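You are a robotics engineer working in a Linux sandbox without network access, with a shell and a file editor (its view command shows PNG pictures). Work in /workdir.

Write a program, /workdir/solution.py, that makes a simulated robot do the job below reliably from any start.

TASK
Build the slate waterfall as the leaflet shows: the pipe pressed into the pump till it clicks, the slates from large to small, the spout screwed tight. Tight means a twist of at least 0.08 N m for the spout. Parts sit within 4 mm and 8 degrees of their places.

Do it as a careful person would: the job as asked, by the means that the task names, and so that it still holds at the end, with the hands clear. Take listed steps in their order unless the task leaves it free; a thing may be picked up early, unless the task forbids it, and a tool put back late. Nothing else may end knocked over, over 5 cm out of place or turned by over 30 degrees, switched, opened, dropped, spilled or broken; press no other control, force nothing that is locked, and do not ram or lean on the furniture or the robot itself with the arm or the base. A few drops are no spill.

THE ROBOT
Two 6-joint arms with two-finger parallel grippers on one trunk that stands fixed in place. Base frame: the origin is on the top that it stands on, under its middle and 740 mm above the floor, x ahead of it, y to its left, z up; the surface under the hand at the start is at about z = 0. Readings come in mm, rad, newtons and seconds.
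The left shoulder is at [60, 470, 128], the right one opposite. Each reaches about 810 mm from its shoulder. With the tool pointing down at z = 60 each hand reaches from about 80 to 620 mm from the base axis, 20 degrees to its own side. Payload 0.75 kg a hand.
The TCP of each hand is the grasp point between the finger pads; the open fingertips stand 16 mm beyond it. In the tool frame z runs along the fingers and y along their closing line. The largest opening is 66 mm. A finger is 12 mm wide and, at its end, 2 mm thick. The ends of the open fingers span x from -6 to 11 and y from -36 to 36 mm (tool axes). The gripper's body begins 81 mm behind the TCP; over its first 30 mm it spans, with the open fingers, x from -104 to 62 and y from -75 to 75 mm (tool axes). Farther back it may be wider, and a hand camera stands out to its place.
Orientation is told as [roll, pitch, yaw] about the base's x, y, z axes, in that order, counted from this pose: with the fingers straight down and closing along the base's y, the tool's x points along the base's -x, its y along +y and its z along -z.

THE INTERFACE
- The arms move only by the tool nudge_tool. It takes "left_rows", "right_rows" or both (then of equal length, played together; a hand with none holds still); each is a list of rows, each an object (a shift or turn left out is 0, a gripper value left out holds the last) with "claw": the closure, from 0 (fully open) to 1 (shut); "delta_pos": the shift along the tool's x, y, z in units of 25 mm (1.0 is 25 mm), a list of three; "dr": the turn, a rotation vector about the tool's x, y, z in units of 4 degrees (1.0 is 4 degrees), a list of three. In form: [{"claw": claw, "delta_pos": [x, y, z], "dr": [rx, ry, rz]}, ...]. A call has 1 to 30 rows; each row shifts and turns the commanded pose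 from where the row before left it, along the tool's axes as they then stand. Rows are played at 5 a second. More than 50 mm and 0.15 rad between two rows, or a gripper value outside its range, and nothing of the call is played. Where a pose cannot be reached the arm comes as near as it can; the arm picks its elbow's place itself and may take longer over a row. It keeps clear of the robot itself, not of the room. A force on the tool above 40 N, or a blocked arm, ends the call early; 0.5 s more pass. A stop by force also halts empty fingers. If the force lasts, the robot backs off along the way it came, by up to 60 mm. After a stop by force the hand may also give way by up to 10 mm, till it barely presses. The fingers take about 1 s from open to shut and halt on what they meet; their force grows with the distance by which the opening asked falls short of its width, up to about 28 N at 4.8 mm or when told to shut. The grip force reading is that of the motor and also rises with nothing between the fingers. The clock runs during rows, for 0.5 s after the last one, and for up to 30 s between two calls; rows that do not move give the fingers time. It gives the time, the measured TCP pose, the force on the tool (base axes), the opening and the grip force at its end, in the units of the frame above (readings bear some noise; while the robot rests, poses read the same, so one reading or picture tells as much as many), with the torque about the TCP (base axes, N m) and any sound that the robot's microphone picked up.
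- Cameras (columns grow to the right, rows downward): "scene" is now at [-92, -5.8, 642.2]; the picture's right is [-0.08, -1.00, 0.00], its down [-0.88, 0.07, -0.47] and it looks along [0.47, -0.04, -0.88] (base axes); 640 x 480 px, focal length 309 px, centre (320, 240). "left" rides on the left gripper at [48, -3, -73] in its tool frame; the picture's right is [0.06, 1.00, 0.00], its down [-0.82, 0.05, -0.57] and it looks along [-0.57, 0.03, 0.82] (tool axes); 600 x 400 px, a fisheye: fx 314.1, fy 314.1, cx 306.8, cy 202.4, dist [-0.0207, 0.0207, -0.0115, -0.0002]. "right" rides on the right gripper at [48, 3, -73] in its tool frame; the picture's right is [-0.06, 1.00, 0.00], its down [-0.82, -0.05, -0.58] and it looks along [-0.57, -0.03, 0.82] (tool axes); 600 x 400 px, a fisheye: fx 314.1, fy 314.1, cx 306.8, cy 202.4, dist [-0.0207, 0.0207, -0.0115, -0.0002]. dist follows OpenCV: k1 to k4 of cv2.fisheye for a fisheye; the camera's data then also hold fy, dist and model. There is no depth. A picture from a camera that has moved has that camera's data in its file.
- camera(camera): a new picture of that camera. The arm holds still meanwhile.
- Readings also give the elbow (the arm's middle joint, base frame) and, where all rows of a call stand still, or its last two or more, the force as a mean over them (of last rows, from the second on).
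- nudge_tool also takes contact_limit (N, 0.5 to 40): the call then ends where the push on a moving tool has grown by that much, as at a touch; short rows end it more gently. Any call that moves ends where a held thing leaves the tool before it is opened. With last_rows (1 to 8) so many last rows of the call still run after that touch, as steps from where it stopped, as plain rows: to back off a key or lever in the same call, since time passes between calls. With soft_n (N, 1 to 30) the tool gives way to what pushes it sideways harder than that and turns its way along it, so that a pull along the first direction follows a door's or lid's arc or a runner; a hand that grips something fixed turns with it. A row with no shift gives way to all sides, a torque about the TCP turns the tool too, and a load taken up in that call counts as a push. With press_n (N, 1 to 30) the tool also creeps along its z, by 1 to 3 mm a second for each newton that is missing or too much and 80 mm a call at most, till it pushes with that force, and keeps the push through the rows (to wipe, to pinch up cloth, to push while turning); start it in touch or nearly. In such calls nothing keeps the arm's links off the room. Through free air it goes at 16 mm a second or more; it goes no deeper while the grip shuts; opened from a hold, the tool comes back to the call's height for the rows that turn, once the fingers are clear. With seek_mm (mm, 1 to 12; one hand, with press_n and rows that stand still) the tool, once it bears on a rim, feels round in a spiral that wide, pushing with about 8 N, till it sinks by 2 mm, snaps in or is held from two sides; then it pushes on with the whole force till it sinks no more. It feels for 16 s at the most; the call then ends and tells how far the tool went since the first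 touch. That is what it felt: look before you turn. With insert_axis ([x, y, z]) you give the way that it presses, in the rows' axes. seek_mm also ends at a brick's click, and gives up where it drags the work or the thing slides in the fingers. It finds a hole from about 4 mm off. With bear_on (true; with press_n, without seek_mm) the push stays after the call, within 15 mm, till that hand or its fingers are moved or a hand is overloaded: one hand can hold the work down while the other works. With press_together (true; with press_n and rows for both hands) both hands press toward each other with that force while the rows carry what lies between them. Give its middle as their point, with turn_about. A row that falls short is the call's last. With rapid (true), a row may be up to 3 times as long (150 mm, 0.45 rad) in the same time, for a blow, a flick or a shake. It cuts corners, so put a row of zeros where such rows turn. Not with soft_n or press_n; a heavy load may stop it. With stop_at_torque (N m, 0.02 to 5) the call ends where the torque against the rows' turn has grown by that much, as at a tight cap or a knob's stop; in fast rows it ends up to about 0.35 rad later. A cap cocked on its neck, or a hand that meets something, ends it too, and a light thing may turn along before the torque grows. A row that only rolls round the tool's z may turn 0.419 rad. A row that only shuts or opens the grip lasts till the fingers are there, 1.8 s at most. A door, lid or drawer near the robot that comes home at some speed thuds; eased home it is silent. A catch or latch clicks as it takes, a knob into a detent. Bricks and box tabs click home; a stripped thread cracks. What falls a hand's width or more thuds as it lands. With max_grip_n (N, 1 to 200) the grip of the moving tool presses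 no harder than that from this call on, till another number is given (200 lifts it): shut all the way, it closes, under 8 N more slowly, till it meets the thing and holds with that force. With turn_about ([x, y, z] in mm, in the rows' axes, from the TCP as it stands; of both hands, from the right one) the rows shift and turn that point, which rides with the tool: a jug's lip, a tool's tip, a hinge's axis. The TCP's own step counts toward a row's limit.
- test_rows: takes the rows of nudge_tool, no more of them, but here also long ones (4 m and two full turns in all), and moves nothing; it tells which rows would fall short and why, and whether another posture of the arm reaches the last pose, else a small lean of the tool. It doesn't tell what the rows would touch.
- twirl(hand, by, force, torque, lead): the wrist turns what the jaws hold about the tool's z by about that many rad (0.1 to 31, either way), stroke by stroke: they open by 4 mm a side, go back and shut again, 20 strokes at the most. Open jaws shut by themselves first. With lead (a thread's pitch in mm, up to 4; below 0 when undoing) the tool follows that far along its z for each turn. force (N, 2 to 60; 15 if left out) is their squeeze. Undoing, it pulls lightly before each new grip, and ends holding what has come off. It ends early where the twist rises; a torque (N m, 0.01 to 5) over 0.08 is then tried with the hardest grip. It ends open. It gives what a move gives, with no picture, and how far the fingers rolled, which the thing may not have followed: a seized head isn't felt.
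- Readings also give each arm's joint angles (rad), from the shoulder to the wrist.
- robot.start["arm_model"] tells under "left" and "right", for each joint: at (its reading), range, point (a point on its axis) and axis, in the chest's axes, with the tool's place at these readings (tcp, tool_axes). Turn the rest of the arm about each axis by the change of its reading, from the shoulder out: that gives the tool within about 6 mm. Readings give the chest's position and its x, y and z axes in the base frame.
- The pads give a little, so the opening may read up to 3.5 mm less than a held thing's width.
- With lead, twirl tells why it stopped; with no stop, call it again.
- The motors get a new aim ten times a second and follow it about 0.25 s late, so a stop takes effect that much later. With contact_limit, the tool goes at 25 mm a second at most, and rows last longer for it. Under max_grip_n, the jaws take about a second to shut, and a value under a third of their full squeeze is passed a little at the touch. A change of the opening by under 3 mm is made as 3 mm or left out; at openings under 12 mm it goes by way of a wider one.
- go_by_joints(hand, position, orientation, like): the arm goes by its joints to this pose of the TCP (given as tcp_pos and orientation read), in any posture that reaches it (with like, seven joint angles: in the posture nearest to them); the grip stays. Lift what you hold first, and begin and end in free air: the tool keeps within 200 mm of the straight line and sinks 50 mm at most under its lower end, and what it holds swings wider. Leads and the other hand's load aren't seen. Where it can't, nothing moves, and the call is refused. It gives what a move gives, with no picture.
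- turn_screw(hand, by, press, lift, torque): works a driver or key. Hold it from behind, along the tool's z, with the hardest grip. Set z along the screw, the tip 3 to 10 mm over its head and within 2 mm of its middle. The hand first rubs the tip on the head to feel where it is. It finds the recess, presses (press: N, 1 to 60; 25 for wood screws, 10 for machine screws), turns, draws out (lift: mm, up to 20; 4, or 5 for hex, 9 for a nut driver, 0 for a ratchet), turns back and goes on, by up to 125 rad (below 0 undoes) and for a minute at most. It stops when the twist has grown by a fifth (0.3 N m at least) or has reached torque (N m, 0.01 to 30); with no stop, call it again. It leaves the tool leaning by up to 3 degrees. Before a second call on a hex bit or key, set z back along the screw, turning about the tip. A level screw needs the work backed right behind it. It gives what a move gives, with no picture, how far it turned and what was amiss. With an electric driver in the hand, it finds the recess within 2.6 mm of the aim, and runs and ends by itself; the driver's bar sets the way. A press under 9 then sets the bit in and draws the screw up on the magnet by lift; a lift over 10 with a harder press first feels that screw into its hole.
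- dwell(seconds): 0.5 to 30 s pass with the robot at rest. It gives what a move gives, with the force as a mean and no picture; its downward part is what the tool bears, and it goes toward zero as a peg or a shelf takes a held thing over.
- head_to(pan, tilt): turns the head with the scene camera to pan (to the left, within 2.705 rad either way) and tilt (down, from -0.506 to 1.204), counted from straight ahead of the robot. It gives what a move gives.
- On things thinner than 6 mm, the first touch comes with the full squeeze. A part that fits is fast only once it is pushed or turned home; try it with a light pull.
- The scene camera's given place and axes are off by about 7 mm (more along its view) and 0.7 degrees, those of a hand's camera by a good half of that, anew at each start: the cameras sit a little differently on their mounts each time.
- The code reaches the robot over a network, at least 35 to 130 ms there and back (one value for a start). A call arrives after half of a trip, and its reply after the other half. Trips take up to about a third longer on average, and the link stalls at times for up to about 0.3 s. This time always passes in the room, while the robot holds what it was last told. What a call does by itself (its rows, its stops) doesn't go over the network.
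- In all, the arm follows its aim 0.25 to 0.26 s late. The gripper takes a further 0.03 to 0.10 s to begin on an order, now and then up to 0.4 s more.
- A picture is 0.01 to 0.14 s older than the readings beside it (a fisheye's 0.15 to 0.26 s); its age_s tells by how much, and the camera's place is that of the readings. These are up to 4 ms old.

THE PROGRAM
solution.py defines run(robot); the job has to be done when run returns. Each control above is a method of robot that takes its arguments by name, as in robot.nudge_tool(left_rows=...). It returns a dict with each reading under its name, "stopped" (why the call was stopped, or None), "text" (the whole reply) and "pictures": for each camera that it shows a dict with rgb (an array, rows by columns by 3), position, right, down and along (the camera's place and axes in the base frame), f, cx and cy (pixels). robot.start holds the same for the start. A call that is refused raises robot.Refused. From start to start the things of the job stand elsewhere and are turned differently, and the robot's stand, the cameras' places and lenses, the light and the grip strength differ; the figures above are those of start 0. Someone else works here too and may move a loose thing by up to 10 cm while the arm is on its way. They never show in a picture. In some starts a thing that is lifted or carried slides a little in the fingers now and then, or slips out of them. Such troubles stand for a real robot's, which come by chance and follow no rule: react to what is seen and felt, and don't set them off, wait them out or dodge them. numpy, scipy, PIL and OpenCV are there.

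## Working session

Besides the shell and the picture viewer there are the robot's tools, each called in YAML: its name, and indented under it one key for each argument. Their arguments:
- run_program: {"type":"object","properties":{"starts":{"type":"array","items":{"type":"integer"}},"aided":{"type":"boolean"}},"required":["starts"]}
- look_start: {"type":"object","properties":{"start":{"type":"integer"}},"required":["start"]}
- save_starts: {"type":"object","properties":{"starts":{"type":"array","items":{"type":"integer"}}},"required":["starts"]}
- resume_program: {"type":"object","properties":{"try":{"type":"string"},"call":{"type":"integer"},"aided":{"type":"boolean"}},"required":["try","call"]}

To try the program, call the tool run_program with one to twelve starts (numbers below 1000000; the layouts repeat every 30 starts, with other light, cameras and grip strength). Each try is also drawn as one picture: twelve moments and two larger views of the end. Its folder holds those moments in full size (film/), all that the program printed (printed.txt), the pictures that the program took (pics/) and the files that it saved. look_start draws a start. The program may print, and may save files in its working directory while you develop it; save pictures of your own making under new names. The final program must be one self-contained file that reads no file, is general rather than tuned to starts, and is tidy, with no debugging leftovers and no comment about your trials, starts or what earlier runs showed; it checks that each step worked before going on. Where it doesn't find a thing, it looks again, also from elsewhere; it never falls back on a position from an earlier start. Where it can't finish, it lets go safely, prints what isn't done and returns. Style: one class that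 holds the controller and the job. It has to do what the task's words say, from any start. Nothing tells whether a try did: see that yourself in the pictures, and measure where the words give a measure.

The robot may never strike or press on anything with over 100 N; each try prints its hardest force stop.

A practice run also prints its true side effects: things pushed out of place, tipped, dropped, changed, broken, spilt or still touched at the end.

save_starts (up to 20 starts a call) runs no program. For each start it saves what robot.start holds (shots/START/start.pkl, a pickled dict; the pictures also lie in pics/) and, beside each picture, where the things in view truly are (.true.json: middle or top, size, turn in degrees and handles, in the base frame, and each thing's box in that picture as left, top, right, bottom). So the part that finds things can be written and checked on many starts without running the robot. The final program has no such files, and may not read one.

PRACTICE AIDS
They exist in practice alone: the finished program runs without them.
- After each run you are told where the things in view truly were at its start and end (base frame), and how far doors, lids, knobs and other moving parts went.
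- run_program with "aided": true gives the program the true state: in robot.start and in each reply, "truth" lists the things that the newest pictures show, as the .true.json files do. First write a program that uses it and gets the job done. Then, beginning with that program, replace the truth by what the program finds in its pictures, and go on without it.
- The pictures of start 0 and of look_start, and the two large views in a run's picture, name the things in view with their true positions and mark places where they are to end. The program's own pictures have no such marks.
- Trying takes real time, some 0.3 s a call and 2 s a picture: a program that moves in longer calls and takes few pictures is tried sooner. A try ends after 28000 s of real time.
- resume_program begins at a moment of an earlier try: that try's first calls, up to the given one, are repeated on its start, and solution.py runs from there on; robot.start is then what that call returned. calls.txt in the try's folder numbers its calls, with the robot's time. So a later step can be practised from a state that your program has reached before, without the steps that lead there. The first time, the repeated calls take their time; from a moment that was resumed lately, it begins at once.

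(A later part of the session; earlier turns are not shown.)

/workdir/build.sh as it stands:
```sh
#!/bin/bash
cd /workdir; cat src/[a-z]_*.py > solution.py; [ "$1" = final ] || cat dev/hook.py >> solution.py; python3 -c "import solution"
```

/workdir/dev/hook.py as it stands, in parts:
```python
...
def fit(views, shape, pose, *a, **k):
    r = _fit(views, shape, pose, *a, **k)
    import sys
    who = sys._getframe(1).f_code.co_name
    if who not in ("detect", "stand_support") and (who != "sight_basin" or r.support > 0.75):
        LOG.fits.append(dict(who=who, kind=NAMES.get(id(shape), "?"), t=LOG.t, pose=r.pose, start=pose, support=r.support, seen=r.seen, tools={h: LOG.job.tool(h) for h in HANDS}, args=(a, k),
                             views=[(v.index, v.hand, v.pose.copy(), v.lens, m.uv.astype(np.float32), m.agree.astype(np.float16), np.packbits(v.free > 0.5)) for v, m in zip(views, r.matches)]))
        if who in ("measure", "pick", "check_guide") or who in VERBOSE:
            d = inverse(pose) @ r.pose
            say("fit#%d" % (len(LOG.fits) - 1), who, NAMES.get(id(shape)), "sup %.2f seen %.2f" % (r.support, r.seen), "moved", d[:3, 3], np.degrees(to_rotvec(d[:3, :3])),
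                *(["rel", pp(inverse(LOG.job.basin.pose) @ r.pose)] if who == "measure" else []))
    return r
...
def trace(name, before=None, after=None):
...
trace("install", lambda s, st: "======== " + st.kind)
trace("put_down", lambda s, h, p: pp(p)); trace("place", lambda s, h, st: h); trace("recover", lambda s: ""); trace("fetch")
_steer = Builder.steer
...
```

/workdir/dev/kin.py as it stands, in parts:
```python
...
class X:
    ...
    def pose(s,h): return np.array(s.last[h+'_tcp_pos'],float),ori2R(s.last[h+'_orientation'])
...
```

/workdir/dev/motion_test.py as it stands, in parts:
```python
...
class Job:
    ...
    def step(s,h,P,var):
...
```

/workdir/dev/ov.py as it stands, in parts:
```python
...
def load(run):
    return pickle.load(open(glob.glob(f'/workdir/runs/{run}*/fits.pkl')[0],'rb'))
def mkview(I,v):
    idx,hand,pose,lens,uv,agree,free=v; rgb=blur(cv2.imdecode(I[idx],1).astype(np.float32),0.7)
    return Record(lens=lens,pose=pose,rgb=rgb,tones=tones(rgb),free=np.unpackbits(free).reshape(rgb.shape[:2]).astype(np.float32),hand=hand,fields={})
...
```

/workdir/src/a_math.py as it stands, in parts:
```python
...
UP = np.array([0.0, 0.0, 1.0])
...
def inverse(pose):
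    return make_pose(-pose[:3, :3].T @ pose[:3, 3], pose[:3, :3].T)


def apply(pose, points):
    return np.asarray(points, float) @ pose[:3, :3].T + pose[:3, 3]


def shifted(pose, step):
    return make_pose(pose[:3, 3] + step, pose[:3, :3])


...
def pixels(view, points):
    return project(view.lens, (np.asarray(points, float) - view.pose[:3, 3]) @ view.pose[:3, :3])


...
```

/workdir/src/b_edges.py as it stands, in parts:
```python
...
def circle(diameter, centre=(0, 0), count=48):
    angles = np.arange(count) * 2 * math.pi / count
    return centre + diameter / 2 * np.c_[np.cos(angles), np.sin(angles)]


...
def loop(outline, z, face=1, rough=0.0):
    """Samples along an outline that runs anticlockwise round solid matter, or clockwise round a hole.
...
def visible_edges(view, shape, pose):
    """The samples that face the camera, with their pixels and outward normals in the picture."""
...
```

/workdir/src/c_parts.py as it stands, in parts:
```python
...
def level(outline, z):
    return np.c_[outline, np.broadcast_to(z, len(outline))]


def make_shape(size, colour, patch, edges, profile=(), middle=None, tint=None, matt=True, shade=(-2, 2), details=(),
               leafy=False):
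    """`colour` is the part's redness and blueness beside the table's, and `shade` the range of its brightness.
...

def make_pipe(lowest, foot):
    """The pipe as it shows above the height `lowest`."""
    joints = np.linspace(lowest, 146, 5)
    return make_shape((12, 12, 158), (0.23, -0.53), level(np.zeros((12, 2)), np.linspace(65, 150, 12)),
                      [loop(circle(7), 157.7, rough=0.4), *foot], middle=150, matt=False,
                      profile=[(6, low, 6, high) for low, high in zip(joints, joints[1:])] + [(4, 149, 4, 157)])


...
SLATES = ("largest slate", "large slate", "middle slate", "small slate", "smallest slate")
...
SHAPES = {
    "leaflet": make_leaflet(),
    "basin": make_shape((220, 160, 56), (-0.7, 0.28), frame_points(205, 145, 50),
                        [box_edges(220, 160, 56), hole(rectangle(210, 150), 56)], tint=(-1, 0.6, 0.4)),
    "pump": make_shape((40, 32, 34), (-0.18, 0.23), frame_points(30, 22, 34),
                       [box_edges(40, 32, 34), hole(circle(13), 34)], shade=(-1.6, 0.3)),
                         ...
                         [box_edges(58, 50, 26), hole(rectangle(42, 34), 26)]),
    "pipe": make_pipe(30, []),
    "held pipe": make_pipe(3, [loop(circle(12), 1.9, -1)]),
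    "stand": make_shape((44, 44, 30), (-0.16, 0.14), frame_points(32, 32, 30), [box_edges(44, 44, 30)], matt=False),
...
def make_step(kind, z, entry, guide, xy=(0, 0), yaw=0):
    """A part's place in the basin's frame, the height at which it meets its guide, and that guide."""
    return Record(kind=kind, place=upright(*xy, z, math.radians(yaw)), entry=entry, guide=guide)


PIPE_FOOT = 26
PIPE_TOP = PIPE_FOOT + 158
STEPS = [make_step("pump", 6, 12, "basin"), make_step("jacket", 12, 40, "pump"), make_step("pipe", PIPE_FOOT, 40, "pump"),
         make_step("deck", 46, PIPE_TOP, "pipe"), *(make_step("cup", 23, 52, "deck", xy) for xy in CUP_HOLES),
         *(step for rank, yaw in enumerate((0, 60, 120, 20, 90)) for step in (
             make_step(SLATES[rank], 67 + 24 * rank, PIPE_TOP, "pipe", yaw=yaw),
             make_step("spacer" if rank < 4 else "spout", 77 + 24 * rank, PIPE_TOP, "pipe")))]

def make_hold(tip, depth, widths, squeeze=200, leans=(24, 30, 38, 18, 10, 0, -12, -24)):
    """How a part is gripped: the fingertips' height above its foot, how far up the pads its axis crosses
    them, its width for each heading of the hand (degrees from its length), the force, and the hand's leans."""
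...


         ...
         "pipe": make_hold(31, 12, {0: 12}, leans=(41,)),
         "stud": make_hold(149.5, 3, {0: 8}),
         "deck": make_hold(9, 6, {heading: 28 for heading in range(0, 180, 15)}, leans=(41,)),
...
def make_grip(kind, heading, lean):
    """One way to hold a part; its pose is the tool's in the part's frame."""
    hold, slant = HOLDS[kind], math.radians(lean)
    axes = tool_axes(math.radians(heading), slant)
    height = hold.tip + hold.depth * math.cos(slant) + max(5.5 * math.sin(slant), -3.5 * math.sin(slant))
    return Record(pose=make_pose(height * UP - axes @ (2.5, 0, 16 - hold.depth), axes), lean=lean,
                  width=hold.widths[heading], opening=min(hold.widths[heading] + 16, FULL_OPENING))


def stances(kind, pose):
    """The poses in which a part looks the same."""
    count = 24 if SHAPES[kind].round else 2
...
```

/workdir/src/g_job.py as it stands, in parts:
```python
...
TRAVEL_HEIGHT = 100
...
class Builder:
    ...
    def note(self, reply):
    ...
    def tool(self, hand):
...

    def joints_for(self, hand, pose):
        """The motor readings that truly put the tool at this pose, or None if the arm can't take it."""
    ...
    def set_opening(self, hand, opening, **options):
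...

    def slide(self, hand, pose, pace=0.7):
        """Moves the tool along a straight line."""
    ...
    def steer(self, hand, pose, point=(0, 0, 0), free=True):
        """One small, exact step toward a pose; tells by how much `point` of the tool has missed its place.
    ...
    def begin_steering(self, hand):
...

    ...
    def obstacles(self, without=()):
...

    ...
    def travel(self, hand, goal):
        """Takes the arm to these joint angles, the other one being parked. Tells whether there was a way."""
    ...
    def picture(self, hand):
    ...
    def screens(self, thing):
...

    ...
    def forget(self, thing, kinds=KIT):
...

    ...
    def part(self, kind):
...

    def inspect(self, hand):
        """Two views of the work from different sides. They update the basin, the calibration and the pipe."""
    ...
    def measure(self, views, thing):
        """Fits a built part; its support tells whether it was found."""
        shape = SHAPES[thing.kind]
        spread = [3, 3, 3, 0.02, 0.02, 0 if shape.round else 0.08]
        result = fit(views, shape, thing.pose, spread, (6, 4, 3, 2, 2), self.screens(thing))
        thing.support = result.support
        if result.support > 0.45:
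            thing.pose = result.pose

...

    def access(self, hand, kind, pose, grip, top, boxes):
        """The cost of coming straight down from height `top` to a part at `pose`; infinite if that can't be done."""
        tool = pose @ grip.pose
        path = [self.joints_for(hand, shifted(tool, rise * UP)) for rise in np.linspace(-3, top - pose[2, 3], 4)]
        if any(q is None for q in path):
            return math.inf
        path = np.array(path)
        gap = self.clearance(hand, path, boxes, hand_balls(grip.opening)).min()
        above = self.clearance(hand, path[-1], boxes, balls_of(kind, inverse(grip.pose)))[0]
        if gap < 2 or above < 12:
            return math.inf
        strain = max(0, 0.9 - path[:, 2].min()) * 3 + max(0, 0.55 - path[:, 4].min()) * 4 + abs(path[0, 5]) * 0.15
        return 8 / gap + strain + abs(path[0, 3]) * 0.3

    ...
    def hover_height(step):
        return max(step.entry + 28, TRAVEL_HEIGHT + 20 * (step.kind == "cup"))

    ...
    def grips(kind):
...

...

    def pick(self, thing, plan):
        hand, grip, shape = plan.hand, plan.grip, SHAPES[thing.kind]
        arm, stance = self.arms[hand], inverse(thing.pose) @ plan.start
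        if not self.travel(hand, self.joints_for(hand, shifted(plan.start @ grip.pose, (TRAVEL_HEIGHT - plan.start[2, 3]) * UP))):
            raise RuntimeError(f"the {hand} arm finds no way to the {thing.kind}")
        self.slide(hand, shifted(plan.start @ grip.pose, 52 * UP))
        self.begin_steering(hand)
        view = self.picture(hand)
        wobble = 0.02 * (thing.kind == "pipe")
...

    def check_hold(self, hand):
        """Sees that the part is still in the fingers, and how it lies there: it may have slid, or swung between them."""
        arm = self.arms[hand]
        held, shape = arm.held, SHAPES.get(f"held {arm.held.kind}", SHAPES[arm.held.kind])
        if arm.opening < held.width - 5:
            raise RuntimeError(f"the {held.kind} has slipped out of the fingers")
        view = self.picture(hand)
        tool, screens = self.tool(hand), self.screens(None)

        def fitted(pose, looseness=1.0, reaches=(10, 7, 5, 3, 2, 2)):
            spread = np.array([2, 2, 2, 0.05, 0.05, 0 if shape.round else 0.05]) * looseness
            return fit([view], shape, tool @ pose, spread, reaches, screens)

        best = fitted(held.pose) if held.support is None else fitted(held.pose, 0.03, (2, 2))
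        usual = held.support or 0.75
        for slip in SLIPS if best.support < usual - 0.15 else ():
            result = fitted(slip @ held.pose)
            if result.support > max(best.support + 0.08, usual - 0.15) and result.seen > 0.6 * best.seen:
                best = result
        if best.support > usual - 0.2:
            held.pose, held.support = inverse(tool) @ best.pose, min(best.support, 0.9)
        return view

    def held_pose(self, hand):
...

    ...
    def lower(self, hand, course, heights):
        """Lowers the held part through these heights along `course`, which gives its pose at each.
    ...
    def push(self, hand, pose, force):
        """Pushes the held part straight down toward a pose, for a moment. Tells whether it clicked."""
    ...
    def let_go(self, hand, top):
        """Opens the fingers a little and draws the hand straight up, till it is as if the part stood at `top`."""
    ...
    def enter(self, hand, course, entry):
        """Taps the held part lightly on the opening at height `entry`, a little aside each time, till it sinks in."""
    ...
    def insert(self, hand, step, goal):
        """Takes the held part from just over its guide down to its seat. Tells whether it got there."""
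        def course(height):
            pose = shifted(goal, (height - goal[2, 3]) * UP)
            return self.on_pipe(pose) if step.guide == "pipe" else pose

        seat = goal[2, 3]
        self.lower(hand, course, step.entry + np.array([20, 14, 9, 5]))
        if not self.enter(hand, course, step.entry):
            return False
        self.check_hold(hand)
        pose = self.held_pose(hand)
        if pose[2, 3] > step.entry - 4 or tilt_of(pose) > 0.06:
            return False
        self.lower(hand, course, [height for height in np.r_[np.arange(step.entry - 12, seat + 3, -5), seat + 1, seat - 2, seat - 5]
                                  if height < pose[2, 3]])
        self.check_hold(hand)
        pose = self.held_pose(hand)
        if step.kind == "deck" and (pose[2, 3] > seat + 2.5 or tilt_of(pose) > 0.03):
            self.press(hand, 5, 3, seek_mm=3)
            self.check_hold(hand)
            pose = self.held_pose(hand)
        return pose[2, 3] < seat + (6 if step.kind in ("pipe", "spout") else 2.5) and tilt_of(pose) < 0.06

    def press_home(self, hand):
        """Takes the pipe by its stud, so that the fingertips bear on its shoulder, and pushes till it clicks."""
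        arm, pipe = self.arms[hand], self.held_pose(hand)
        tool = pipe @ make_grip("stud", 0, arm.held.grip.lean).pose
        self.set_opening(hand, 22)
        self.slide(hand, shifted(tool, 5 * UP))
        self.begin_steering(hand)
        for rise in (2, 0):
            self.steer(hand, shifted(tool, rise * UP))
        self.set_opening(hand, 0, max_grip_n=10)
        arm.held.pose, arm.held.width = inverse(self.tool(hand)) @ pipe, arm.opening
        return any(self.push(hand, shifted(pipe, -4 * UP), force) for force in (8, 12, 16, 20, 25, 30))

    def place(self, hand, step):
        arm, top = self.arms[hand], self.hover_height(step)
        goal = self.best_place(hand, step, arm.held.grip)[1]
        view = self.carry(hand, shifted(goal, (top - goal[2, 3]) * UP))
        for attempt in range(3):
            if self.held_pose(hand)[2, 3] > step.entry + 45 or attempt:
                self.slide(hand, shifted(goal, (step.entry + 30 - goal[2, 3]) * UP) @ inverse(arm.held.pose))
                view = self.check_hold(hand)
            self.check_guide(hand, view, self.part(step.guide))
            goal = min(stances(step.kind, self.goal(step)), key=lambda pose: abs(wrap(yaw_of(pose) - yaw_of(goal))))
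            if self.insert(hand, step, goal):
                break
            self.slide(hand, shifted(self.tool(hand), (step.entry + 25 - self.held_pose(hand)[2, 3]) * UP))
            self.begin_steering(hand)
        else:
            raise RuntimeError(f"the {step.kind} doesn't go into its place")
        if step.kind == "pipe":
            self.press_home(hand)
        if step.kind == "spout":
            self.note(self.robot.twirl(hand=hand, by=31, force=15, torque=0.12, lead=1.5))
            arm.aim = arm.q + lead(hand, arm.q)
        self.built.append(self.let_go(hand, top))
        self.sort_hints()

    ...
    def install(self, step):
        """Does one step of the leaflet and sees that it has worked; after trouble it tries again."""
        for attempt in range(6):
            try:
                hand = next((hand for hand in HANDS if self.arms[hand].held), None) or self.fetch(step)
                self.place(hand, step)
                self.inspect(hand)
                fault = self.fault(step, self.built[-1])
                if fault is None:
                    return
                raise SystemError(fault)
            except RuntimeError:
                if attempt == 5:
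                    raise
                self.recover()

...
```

```bash
cd /workdir && ./lg 037 | sed -n '/=== pipe/,$p'; python3 -c "
import cv2,numpy as np
im=cv2.imread('/workdir/runs/037_start60/side.png')[::-1,::-1]
cv2.imwrite('/workdir/view/a.png',np.hstack([cv2.resize(im,None,fx=1.5,fy=1.5),cv2.resize(np.uint8(255*(im[130:250,240:360]/255.)**.7),(600,600),interpolation=cv2.INTER_CUBIC)]))"
```

```text
 235 install ======== pipe
 242 confirm -> True left pipe (156.4 322.9 5.0 y0.0 t0.0) 1.80 #77 true riser pipe [158.0, 322.0, 84.0] y-101
 242 pick pipe left lean 41 w 12 cost 4.3 from (156.4 322.9 5.0 y75.0 t0.0) to (177.2 10.8 26.0 y-147.7 t0.0)
 251 fit#78 pick pipe sup 0.87 seen 0.96 moved [ 0.1  0.  -0.4] [-0.  0.  0.]
 260 steps 83:-0.2,-0.5,-0.0|2 73:0.2,0.2,-0.0|1 65:-0.2,-0.3,0.2|2 58:-0.4,0.3,-0.3|2 52:-0.3,0.8,-0.3|2 47:-0.3,0.1,-0.4|3 43:-0.1,-0.5,-0.4|1
 266 check_hold -> #79 sup 0.90 moved [ 2.3 -0.1 -1.2] [-0.  -0.5 -0. ] at (157.3 322.8 98.4 y75.1 t0.1) w10.7
 266 pick -> width 10.7
 280 check_hold -> #80 sup 0.86 moved [-0.  0. -0.] [0. 0. 0.] at (178.5 11.3 97.9 y-147.8 t0.5) w10.7
 304 check_hold -> #81 sup 0.88 moved [-0. -0. -0.] [-0.  0.  0.] at (177.9 13.2 59.6 y-147.7 t0.7) w10.7
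 304 fit#82 check_guide pump sup 0.89 seen 0.55 moved [ 0.9  0.3 -0.3] [ 0.  -0.  -0.1]
 307 lower -> 56:0.6,1.4,-1.0|0 52:1.2,0.6,-0.9|2 48:1.1,0.9,-0.7|1
 322 enter -> True after 18 steps: 43:1.7,0.3,-1.5|-3 40:0.2,-0.6,2.6|-1 36:-0.4,-0.5,1.7|6 43:0.3,1.5,-2.2|-4 40:0.9,0.4,0.3|1 36:0.8,-1.0,2.3|4 43:-0.2,0.7,-1.5|-3 40:0.4,-0.6,-0.6|2 36:-0.4,-0.4,2.0|4 43:-0.3,0.0,-0.6|-4 40:-1.4,0.8,-0.9|1 36:-0.3,-0.2,1.1|1 34:-1.4,-0.3,0.1|1 31:-0.5,-0.3,0.0|3
 322 rel [ 1.6  0.1 -9. ]
 325 check_hold -> #83 sup 0.86 moved [-0.1  0.  -0. ] [-0.  0.  0.] at (178.6 10.5 58.6 y-147.8 t0.5) w10.7
 325 fit#84 check_guide pump sup 0.83 seen 0.53 moved [ 0.6  0.5 -0.1] [ 0.  0. -0.]
 327 lower -> 56:-0.3,0.3,-0.4|1 52:1.0,0.7,-0.2|2 48:0.3,0.7,-0.4|2
 353 enter -> True after 32 steps: 45:-0.1,-0.0,-1.6|-3 42:-0.5,-1.0,0.3|1 38:-0.8,-0.1,1.8|6 44:-0.5,0.8,-1.3|-2 41:0.4,-0.4,0.4|-1 37:0.0,-0.8,2.3|6 45:1.2,1.2,-0.1|-4 42:1.2,0.9,-1.5|2 38:0.6,-0.8,1.7|3 44:0.2,-0.4,-0.5|-3 41:-0.1,-0.1,-0.5|1 37:-0.5,-0.4,0.7|2 35:-0.7,0.1,-0.5|1 32:-0.4,0.3,-0.1|0
 353 rel [ 1.5 -0.9 -7.9]
 356 check_hold -> #85 sup 0.73 moved [-0. -0. -0.] [-0.  0. -0.] at (178.1 12.8 58.4 y-147.9 t0.6) w10.7
 356 fit#86 check_guide pump sup 0.95 seen 0.54 moved [ 0.  -0.  -0.2] [ 0. -0. -0.]
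 358 lower -> 56:0.4,-0.1,0.4|1 52:0.4,0.1,-0.4|2 48:-0.2,0.5,-0.3|1
 372 enter -> True after 17 steps: 44:0.2,0.9,-0.4|-4 41:0.3,-0.6,0.4|1 37:-0.1,-1.4,1.9|4 44:-0.6,-0.2,0.4|-3 41:-0.3,1.4,-1.4|1 37:0.3,0.1,2.2|4 44:-0.1,0.7,0.5|-2 41:-0.3,0.5,0.5|2 37:-0.5,-0.6,2.0|4 45:0.4,-1.5,-0.1|-4 42:0.5,-1.2,1.3|-1 38:-1.0,-0.7,0.5|3 35:-0.8,-0.2,-0.3|3 33:-0.7,-0.3,0.5|2
 372 rel [ 1.8 -0.  -7. ]
 375 check_hold -> #87 sup 0.73 moved [-0. -0. -0.] [-0.  0. -0.] at (178.3 12.3 58.0 y-148.0 t0.5) w10.7
 375 fit#88 check_guide pump sup 0.96 seen 0.53 moved [ 0.1  0.1 -0.3] [ 0.  0. -0.]
 378 lower -> 56:0.4,-0.2,0.4|2 52:0.4,0.3,-0.6|0 48:0.3,0.3,-0.5|1
 392 enter -> True after 17 steps: 45:0.6,-0.7,0.2|-4 42:0.1,-0.1,0.1|1 38:0.5,-0.0,1.9|5 44:0.8,0.2,2.8|-3 41:0.6,0.5,-0.1|2 37:0.0,-0.8,1.9|4 44:-0.3,-0.2,0.4|-2 41:0.1,0.4,0.5|0 37:0.2,-0.2,2.0|3 44:-0.6,1.4,-0.4|-3 41:-0.2,-0.4,0.4|1 37:-0.9,-0.7,0.2|1 35:-0.7,-0.3,-0.7|2 32:-0.6,-0.3,0.5|2
 392 rel [ 1.6  0.  -6.9]
 394 check_hold -> #89 sup 0.74 moved [-0.  0. -0.] [ 0.  0. -0.] at (178.6 11.9 57.6 y-148.3 t0.4) w10.7
 394 fit#90 check_guide pump sup 0.96 seen 0.52 moved [-0.3  0.1 -0.2] [ 0.  -0.  -0.1]
 397 lower -> 56:1.2,-0.6,-0.0|1 52:0.2,0.8,-0.8|1 48:-0.0,0.6,0.6|2
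 403 enter -> True after 8 steps: 45:-0.1,0.2,-0.2|2 42:0.1,-0.8,-0.0|2 38:-0.0,-0.3,1.6|4 45:-0.3,0.1,-0.8|-4 42:-0.2,-0.5,-0.4|2 38:-1.1,-0.4,0.7|2 35:-1.0,-0.3,-0.2|1 33:-0.1,-0.5,1.0|2
 403 rel [ 0.7  0.2 -5.9]
 408 lower -> 33:-0.9,-0.6,-0.2|-0 30:-1.1,-0.2,-0.9|1 28:-0.9,-0.4,0.9|1 26:-0.6,-1.0,1.4|3 24:-1.3,-1.2,2.8|5
 410 push -> False 6 (177.2 10.9 26.8 y-147.7 t0.3) F[ 0.  -1.3  0.9] w10.7
 413 push -> False 9 (177.1 11.0 26.8 y-147.9 t0.3) F[-1.2  0.   1.6] w10.7
 416 push -> False 12 (177.6 10.9 25.5 y-147.6 t0.1) F[ 0.2 -2.4 -0.6] w10.7
 419 push -> False 15 (177.8 11.1 25.5 y-147.7 t0.1) F[ 0.8 -1.9  1.8] w10.7
 422 push -> False 18 (177.8 10.9 25.4 y-147.9 t0.2) F[ 0.  -2.   1.1] w10.7
 424 push -> False 21 (177.8 11.5 23.8 y-147.8 t0.1) F[ 1.1 -2.6 -0.8] w10.7
 427 push -> False 25 (178.0 11.8 22.1 y-147.7 t0.1) F[-0.3 -1.  -2.7] w10.7
 428 check_hold -> #100 sup 0.84 moved [-1.7  0.  -0. ] [0.2 0.  0. ] at (180.0 13.1 21.6 y-147.8 t0.4) w10.7
 447 fit#104 measure pipe sup 0.82 seen 1.00 moved [ 1.1  0.1 -0.3] [-0.5  0.1  0. ] rel (1.1 1.2 21.3 y-149.9 t0.6)
 447 inspect -> left basin (178.2 11.3 -0.1 y2.1 t0.0) true waterfall basin [178.0, 9.0, 28.0] y2
```

View /workdir/view/a.png

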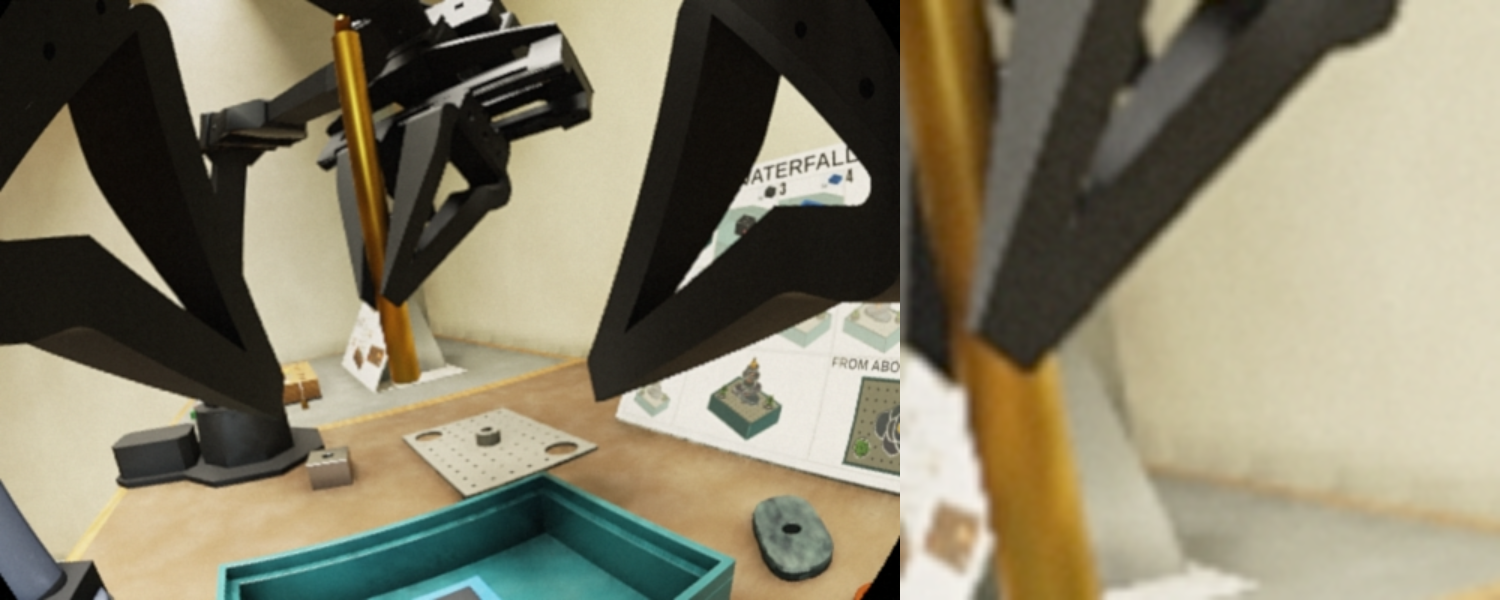

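```bash
cd /workdir && python3 -c "
import cv2,numpy as np
im=cv2.imread('/workdir/runs/037_start60/side.png')[::-1,::-1]
z=lambda a:cv2.resize(np.uint8(255*(a/255.)**.7),(600,600),interpolation=cv2.INTER_CUBIC)
cv2.imwrite('/workdir/view/a.png',np.hstack([z(im[220:270,245:295]),z(im[0:50,205:255])]))"; cd dev; python3 - <<'E'
from ov import *
F,I=load('037_'); ims=[]
f=F[104]
for v in f['views']:
    V=mkview(I,v); raw=cv2.imdecode(I[v[0]],1)
    c=pixels(V,apply(f['pose'],155*UP)); sc=12; size=600
    M=np.float32([[-sc,0,size/2+sc*c[0]],[0,-sc,size/2+sc*c[1]]])
    im=cv2.warpAffine(np.uint8(255*(raw[:,:,::-1]/255.)**.7),M,(size,size),flags=cv2.INTER_CUBIC)
    for p in visible_edges(V,SHAPES['pipe'],shifted(f['pose'],4.7*UP)).uv:
        q=M@np.r_[p,1]; cv2.circle(im,(int(q[0]*16),int(q[1]*16)),20,(0,0,255),-1,cv2.LINE_AA,4)
    ims.append(im)
a=cv2.imread('/workdir/view/a.png'); cv2.imwrite('/workdir/view/a.png',np.vstack([a,np.hstack(ims)]))
E
grep -i -m3 -A12 pipe /workdir/shots/2/pics/000_scene.true.json | head -60
```

```text
{"time_s": 0.0, "things": [{"name": "waterfall basin", "centre": [286.0, 12.0, 28.0], "size": [220.0, 160.0, 56.0], "yaw": -85.0, "tilt": 0, "foot_top_z": [0.0, 56.0], "box": [266, 187, 362, 258]}, {"name": "cordless pump", "centre": [442.0, 16.0, 17.0], "size": [40.0, 32.0, 34.0], "yaw": 48.0, "tilt": 0, "foot_top_z": [0.0, 34.0], "box": [303, 165, 321, 187]}, {"name": "filter jacket", "centre": [112.0, 22.0, 13.0], "size": [58.0, 50.0, 26.0], "yaw": 101.0, "tilt": 0, "foot_top_z": [0.0, 26.0], "box": [292, 277, 321, 305]}, {"name": "basin deck", "centre": [373.0, 255.0, 11.0], "size": [208.0, 148.0, 21.0], "yaw": -94.0, "tilt": 0, "foot_top_z": [0.0, 21.0], "box": [177, 174, 266, 225]}, {"name": "largest slate", "centre": [240.0, -215.0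, 5.0], "size": [124.0, 56.0, 10.0], "yaw": -90.0, "tilt": 0, "foot_top_z": [0.0, 10.0], "box": [378, 233, 429, 254]}, {"name": "spacer", "centre": [506.0, -321.0, 7.0], "size": [24.0, 24.0, 14.0], "yaw": -64.0, "tilt": 0, "foot_top_z": [0.0, 14.0], "box": [423, 158, 433, 167]}, {"name": "large slate", "centre": [459.0, -503.0, 5.0], "size": [106.0, 52.0, 10.0], "yaw": -24.0, "tilt": 0, "foot_top_z": [0.0, 10.0], "box": [483, 162, 505, 191]}, {"name": "spacer", "centre": [46.0, -291.0, 7.0], "size": [24.0, 24.0, 14.0], "yaw": 81.0, "tilt": 0, "foot_top_z": [0.0, 14.0], "box": [443, 317, 457, 329]}, {"name": "middle slate", "centre": [45.0, -136.0, 5.0], "size": [88.0, 48.0, 10.0], "yaw": 86.0, "tilt": 0, "foot_top_z": [0.0, 10.0], "box": [358, 311, 400, 335]}, {"name": "spacer", "centre": [171.0, -325.0, 7.0], "size": [24.0, 24.0, 14.0], "yaw": -16.0, "tilt": 0, "foot_top_z": [0.0, 14.0], "box": [447, 263, 460, 275]}, {"name": "small slate", "centre": [431.0, -348.0, 5.0], "size": [70.0, 44.0, 10.0], "yaw": 8.0, "tilt": 0, "foot_top_z": [0.0, 10.0], "box": [432, 173, 452, 194]}, {"name": "spacer", "centre": [357.0, -202.0, 7.0], "size": [24.0, 24.0, 14.0], "yaw": -127.0, "tilt": 0, "foot_top_z": [0.0, 14.0], "box": [388, 199, 398, 209]}, {"name": "smallest slate", "centre": [437.0, -157.0, 5.0], "size": [52.0, 40.0, 10.0], "yaw": 172.0, "tilt": 0, "foot_top_z": [0.0, 10.0], "box": [366, 173, 381, 189]}, {"name": "plant cup", "centre": [436.0, -257.0, 33.0], "size": [38.0, 38.0, 66.0], "yaw": -176.0, "tilt": 0, "foot_top_z": [0.0, 66.0], "box": [404, 165, 420, 186]}, {"name": "plant cup", "centre": [556.0, -411.0, 33.0], "size": [38.0, 38.0, 66.0], "yaw": 120.0, "tilt": 0, "foot_top_z": [0.0, 66.0], "box": [450, 135, 467, 155]}, {"name": "riser pipe", "centre": [214.0, 358.0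, 84.0], "size": [12.0, 12.0, 158.0], "yaw": -60.0, "tilt": 0, "foot_top_z": [5.0, 163.0], "box": [133, 214, 169, 248]}]}
```

View /workdir/view/a.png

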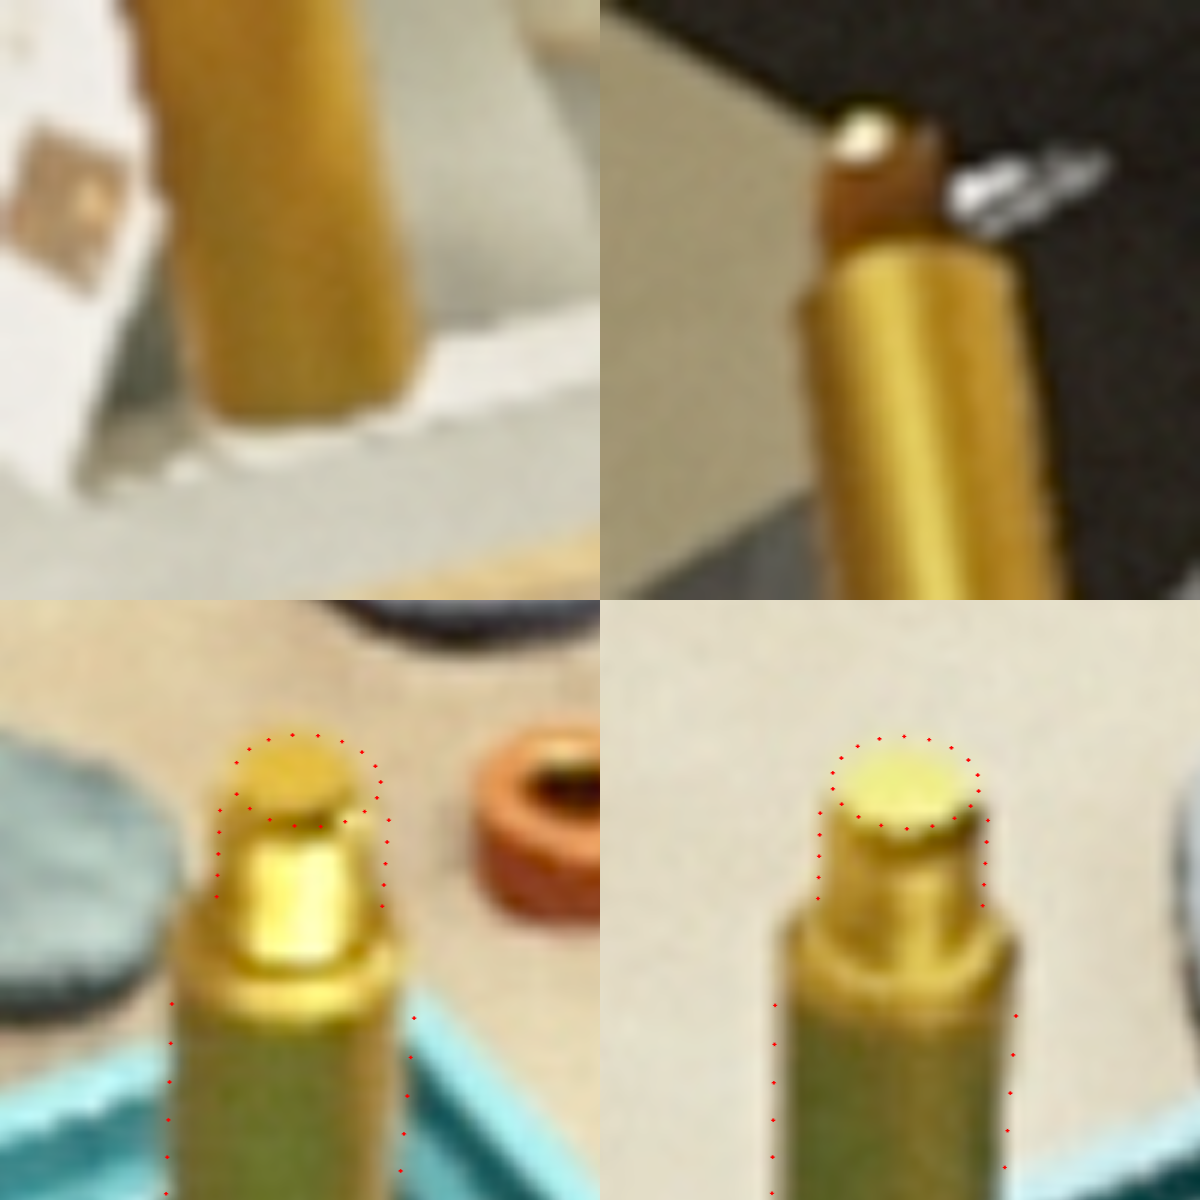

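```bash
cd /workdir && python3 - <<'E'
p='src/c_parts.py'; s=open(p).read()
s=s.replace('''def make_pipe(lowest, foot):
    """The pipe as it shows above the height `lowest`."""
    joints = np.linspace(lowest, 146, 5)
    return make_shape((12, 12, 158), (0.23, -0.53), level(np.zeros((12, 2)), np.linspace(65, 150, 12)),
                      [loop(circle(7), 157.7, rough=0.4), *foot], middle=150, matt=False,
                      profile=[(6, low, 6, high) for low, high in zip(joints, joints[1:])] + [(4, 149, 4, 157)])
''','''def make_pipe(lowest, middle, foot):
    """The pipe as it shows above the height `lowest`."""
    joints = np.linspace(lowest, 146, 5)
    return make_shape((12, 12, 158), (0.23, -0.53), level(np.zeros((12, 2)), np.linspace(65, 150, 12)),
                      [loop(circle(6.6), 157.8, rough=0.4), *foot], middle=middle, matt=False,
                      profile=[(5.85, low, 5.85, high) for low, high in zip(joints, joints[1:])] + [(3.8, 149, 3.8, 157)])
''')
s=s.replace('make_pipe(30, [])','make_pipe(30, 150, [])').replace('make_pipe(3, [loop(circle(12), 1.9, -1)])','make_pipe(3, 43, [loop(circle(11.7), 2, -1)])')
s=s.replace('"stud": make_hold(149.5, 3, {0: 8}),','"stud": make_hold(148.5, 4, {0: 8}, leans=(0, 10, 18, 26, 34, -12)),')
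s=s.replace('''PIPE_TOP = PIPE_FOOT + 158
''','''PIPE_SHOULDER = PIPE_FOOT + 148
PIPE_TOP = PIPE_FOOT + 158
''')
s=s.replace('make_step("deck", 46, PIPE_TOP, "pipe")','make_step("deck", 46, PIPE_SHOULDER, "pipe")').replace('67 + 24 * rank, PIPE_TOP,','67 + 24 * rank, PIPE_SHOULDER,')
s=s.replace('''         *(step for rank, yaw in enumerate((0, 60, 120, 20, 90)) for step in (
             make_step(SLATES[rank], 67 + 24 * rank, PIPE_SHOULDER, "pipe", yaw=yaw),
             make_step("spacer" if rank < 4 else "spout", 77 + 24 * rank, PIPE_TOP, "pipe")))]''','''         *(step for rank, yaw in enumerate((0, 60, 120, 20)) for step in (
             make_step(SLATES[rank], 67 + 24 * rank, PIPE_SHOULDER, "pipe", yaw=yaw),
             make_step("spacer", 77 + 24 * rank, PIPE_SHOULDER, "pipe"))),
         make_step(SLATES[4], 163, PIPE_SHOULDER, "pipe", yaw=90), make_step("spout", 173, PIPE_TOP, "pipe")]''')
open(p,'w').write(s)

p='src/g_job.py'; s=open(p).read()
old=s[s.index('    def pick(self'):s.index('    def check_hold(self')]
s=s.replace(old,'''    def grasp(self, thing, plan, top):
        """Comes down on a thing from where it would hang at height `top`, and shuts the fingers on it."""
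        hand, grip, shape = plan.hand, plan.grip, SHAPES[thing.kind]
        arm, stance = self.arms[hand], inverse(thing.pose) @ plan.start
        if not self.travel(hand, self.joints_for(hand, shifted(plan.start @ grip.pose, (top - plan.start[2, 3]) * UP))):
            raise RuntimeError(f"the {hand} arm finds no way to the {thing.kind}")
        self.slide(hand, shifted(plan.start @ grip.pose, 52 * UP))
        self.begin_steering(hand)
        view = self.picture(hand)
        wobble = 0.02 * (thing.kind == "pipe")
        spread = [3, 3, 1.5, wobble, wobble, 0 if shape.round else 0.05]
        result = fit([thing.view, view], shape, thing.pose, spread, (6, 4, 3, 2, 2), self.screens(thing))
        if result.matches[1].agree.sum() < 0.35 * len(result.matches[1].agree):
            raise RuntimeError(f"the {thing.kind} isn't where it was")
        thing.pose = result.pose
        start = thing.pose @ stance
        self.set_opening(hand, grip.opening)
        for rise in (40, 30, 22, 15, 9, 4, 0):
            miss = self.steer(hand, shifted(start @ grip.pose, rise * UP), (2.5, 0, 11))
            if miss[2] > 4 and arm.force[2] > 7:
                raise RuntimeError(f"the fingers met something on their way to the {thing.kind}")
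        self.set_opening(hand, 0, max_grip_n=grip.squeeze)
        self.note(self.robot.dwell(seconds=0.7))
        if not grip.width - 7 < arm.opening < grip.width + 4:
            raise RuntimeError(f"the fingers didn't get the {thing.kind}")
        held = inverse(self.tool(hand)) @ start
        held[1, 3] = 0
        arm.held = Record(kind=thing.kind, pose=held, width=arm.opening, grip=grip, support=None)

    def pick(self, thing, plan):
        self.grasp(thing, plan, TRAVEL_HEIGHT)
        self.forget(thing)
        self.slide(plan.hand, shifted(self.tool(plan.hand), (TRAVEL_HEIGHT - thing.pose[2, 3]) * UP))
        self.check_hold(plan.hand)

''')
s=s.replace('''            spread = np.array([2, 2, 2, 0.05, 0.05, 0 if shape.round else 0.05]) * looseness
''','''            spread = np.array([0.2 if held.kind == "pipe" else 2, 2, 2, 0.05, 0.05, 0 if shape.round else 0.05]) * looseness
''')
old=s[s.index('    def press_home(self'):s.index('    def place(self')]
s=s.replace(old,'''    def press_home(self, hand):
        """Takes the pipe by its stud, so that the fingertips bear on its shoulder, and pushes till it clicks."""
        pipe = self.part("pipe")
        boxes, top = self.obstacles(without=[pipe]), pipe.pose[2, 3] + 60
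        plan = min((Record(cost=self.access(hand, "pipe", pose, grip, top, boxes, False) + abs(grip.lean) / 20, hand=hand,
                           grip=grip, start=pose) for grip in self.grips("stud") for pose in stances("pipe", pipe.pose)),
                   key=lambda plan: plan.cost)
        if plan.cost == math.inf:
            raise RuntimeError(f"the {hand} hand can't reach the pipe's top")
        self.grasp(pipe, plan, top)
        clicked = any(self.push(hand, self.held_pose(hand), force) for force in (10, 15, 20, 25, 30, 34))
        self.let_go(hand, top)
        return clicked

''')
s=s.replace('''    def access(self, hand, kind, pose, grip, top, boxes):''','''    def access(self, hand, kind, pose, grip, top, boxes, carried=True):''')
s=s.replace("if gap < 2 or above < 12:","if gap < 2 or carried and above < 12:")
s=s.replace('''        if step.kind == "pipe":
            self.press_home(hand)
''','')
s=s.replace('''                if fault is None:
                    return
''','''                if fault is None and step.kind == "pipe":
                    self.press_home(hand)
                    self.inspect(hand)
                if fault is None:
                    return
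''')
s=s.replace('''        thing.support = result.support
        if result.support > 0.45:''','''        thing.support, thing.view = result.support, views[0]
        if result.support > 0.45:''')
s=s.replace("return max(step.entry + 28, TRAVEL_HEIGHT + 20 * (step.kind == \"cup\"))","return PIPE_TOP + 25 if step.guide == \"pipe\" else TRAVEL_HEIGHT + 20 * (step.kind == \"cup\")")
s=s.replace('''        self.lower(hand, course, step.entry + np.array([20, 14, 9, 5]))
        if not self.enter(hand, course, step.entry):''','''        if self.lower(hand, course, step.entry + np.array([24, 18, 13, 9, 6])) or not self.enter(hand, course, step.entry):''')
s=s.replace("self.slide(hand, shifted(self.tool(hand), (step.entry + 25 - self.held_pose(hand)[2, 3]) * UP))","self.slide(hand, shifted(self.tool(hand), (step.entry + 30 - self.held_pose(hand)[2, 3]) * UP))")
open(p,'w').write(s)
p='src/c_parts.py'; s=open(p).read()
s=s.replace("lean=lean,\n","lean=lean, squeeze=hold.squeeze,\n")
open(p,'w').write(s)
p='dev/hook.py'; s=open(p).read()
s=s.replace('who in ("measure", "pick", "check_guide")','who in ("measure", "grasp", "check_guide")')
s=s.replace('trace("put_down"','trace("press_home", None, lambda s, r, h: str(r)); trace("put_down"')
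open(p,'w').write(s)
E
./build.sh; grep -n "squeeze" src/*.py
```

```text
src/c_parts.py:103:def make_hold(tip, depth, widths, squeeze=200, leans=(24, 30, 38, 18, 10, 0, -12, -24)):
src/c_parts.py:106:    return Record(tip=tip, depth=depth, widths=widths, squeeze=squeeze, leans=leans)
src/c_parts.py:109:HOLDS = {"pump": make_hold(14, 9, {0: 32, 90: 40}), "jacket": make_hold(7, 9, {0: 50}, squeeze=9),
src/c_parts.py:113:         "cup": make_hold(31, 3.5, {0: 38}, squeeze=12), "spacer": make_hold(2.5, 6, {0: 24}),
src/c_parts.py:123:    return Record(pose=make_pose(height * UP - axes @ (2.5, 0, 16 - hold.depth), axes), lean=lean, squeeze=hold.squeeze,
src/g_job.py:566:        self.set_opening(hand, 0, max_grip_n=grip.squeeze)
```

run_program:
  starts: [60]
  aided: true

```text
start 60: the program ran to its end; ended at 586 s after 385 calls; force stops 0; side effects: fall pot0 is still touched; picture: runs/038_start60/film.png
truly, at the start (base frame, mm): waterfall basin middle [178.0, 9.0, 28.0], turned 2.0 degrees; cordless pump middle [396.0, 75.0, 17.0], turned -100.0 degrees; filter jacket middle [35.0, 168.0, 13.0], turned -119.0 degrees; basin deck middle [334.0, 295.0, 11.0], turned -90.0 degrees; largest slate middle [189.0, -203.0, 5.0], turned -84.0 degrees; spacer middle [347.0, -129.0, 7.0], turned -92.0 degrees; large slate middle [414.0, -182.0, 5.0], turned -84.0 degrees; spacer middle [355.0, -453.0, 7.0], turned 47.0 degrees; middle slate middle [386.0, -47.0, 5.0], turned 47.0 degrees; spacer middle [357.0, -303.0, 7.0], turned -123.0 degrees; small slate middle [31.0, -131.0, 5.0], turned -117.0 degrees; spacer middle [438.0, -363.0, 7.0], turned -86.0 degrees; smallest slate middle [276.0, -313.0, 5.0], turned 160.0 degrees; plant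 cup middle [161.0, -342.0, 33.0], turned -166.0 degrees; plant cup middle [349.0, -509.0, 33.0], turned -8.0 degrees; riser pipe middle [158.0, 322.0, 84.0], turned -101.0 degrees
truly, at the end (base frame, mm): waterfall basin middle [177.0, 10.0, 28.0], turned 2.0 degrees; basin deck middle [177.0, 10.0, 57.0], turned 2.0 degrees; largest slate middle [189.0, -203.0, 5.0], turned -84.0 degrees; spacer middle [347.0, -129.0, 7.0], turned -92.0 degrees; large slate middle [414.0, -182.0, 5.0], turned -84.0 degrees; spacer middle [355.0, -453.0, 7.0], turned 47.0 degrees; middle slate middle [386.0, -47.0, 5.0], turned 47.0 degrees; spacer middle [357.0, -303.0, 7.0], turned -123.0 degrees; small slate middle [31.0, -131.0, 5.0], turned -117.0 degrees; spacer middle [438.0, -363.0, 7.0], turned -86.0 degrees; smallest slate middle [276.0, -313.0, 5.0], turned 160.0 degrees; plant cup middle [160.0, -342.0, 132.0], turned -165.0 degrees; plant cup middle [349.0, -509.0, 33.0], turned -8.0 degrees; riser pipe middle [178.0, 9.0, 105.0], turned 36.0 degrees; spout middle [336.0, -222.0, 15.0], turned 57.0 degrees; chimney middle [210.0, -520.0, 19.0], turned -90.0 degrees
SystemError('too many recoveries')
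END t=586 cpu=14 pics=67
```

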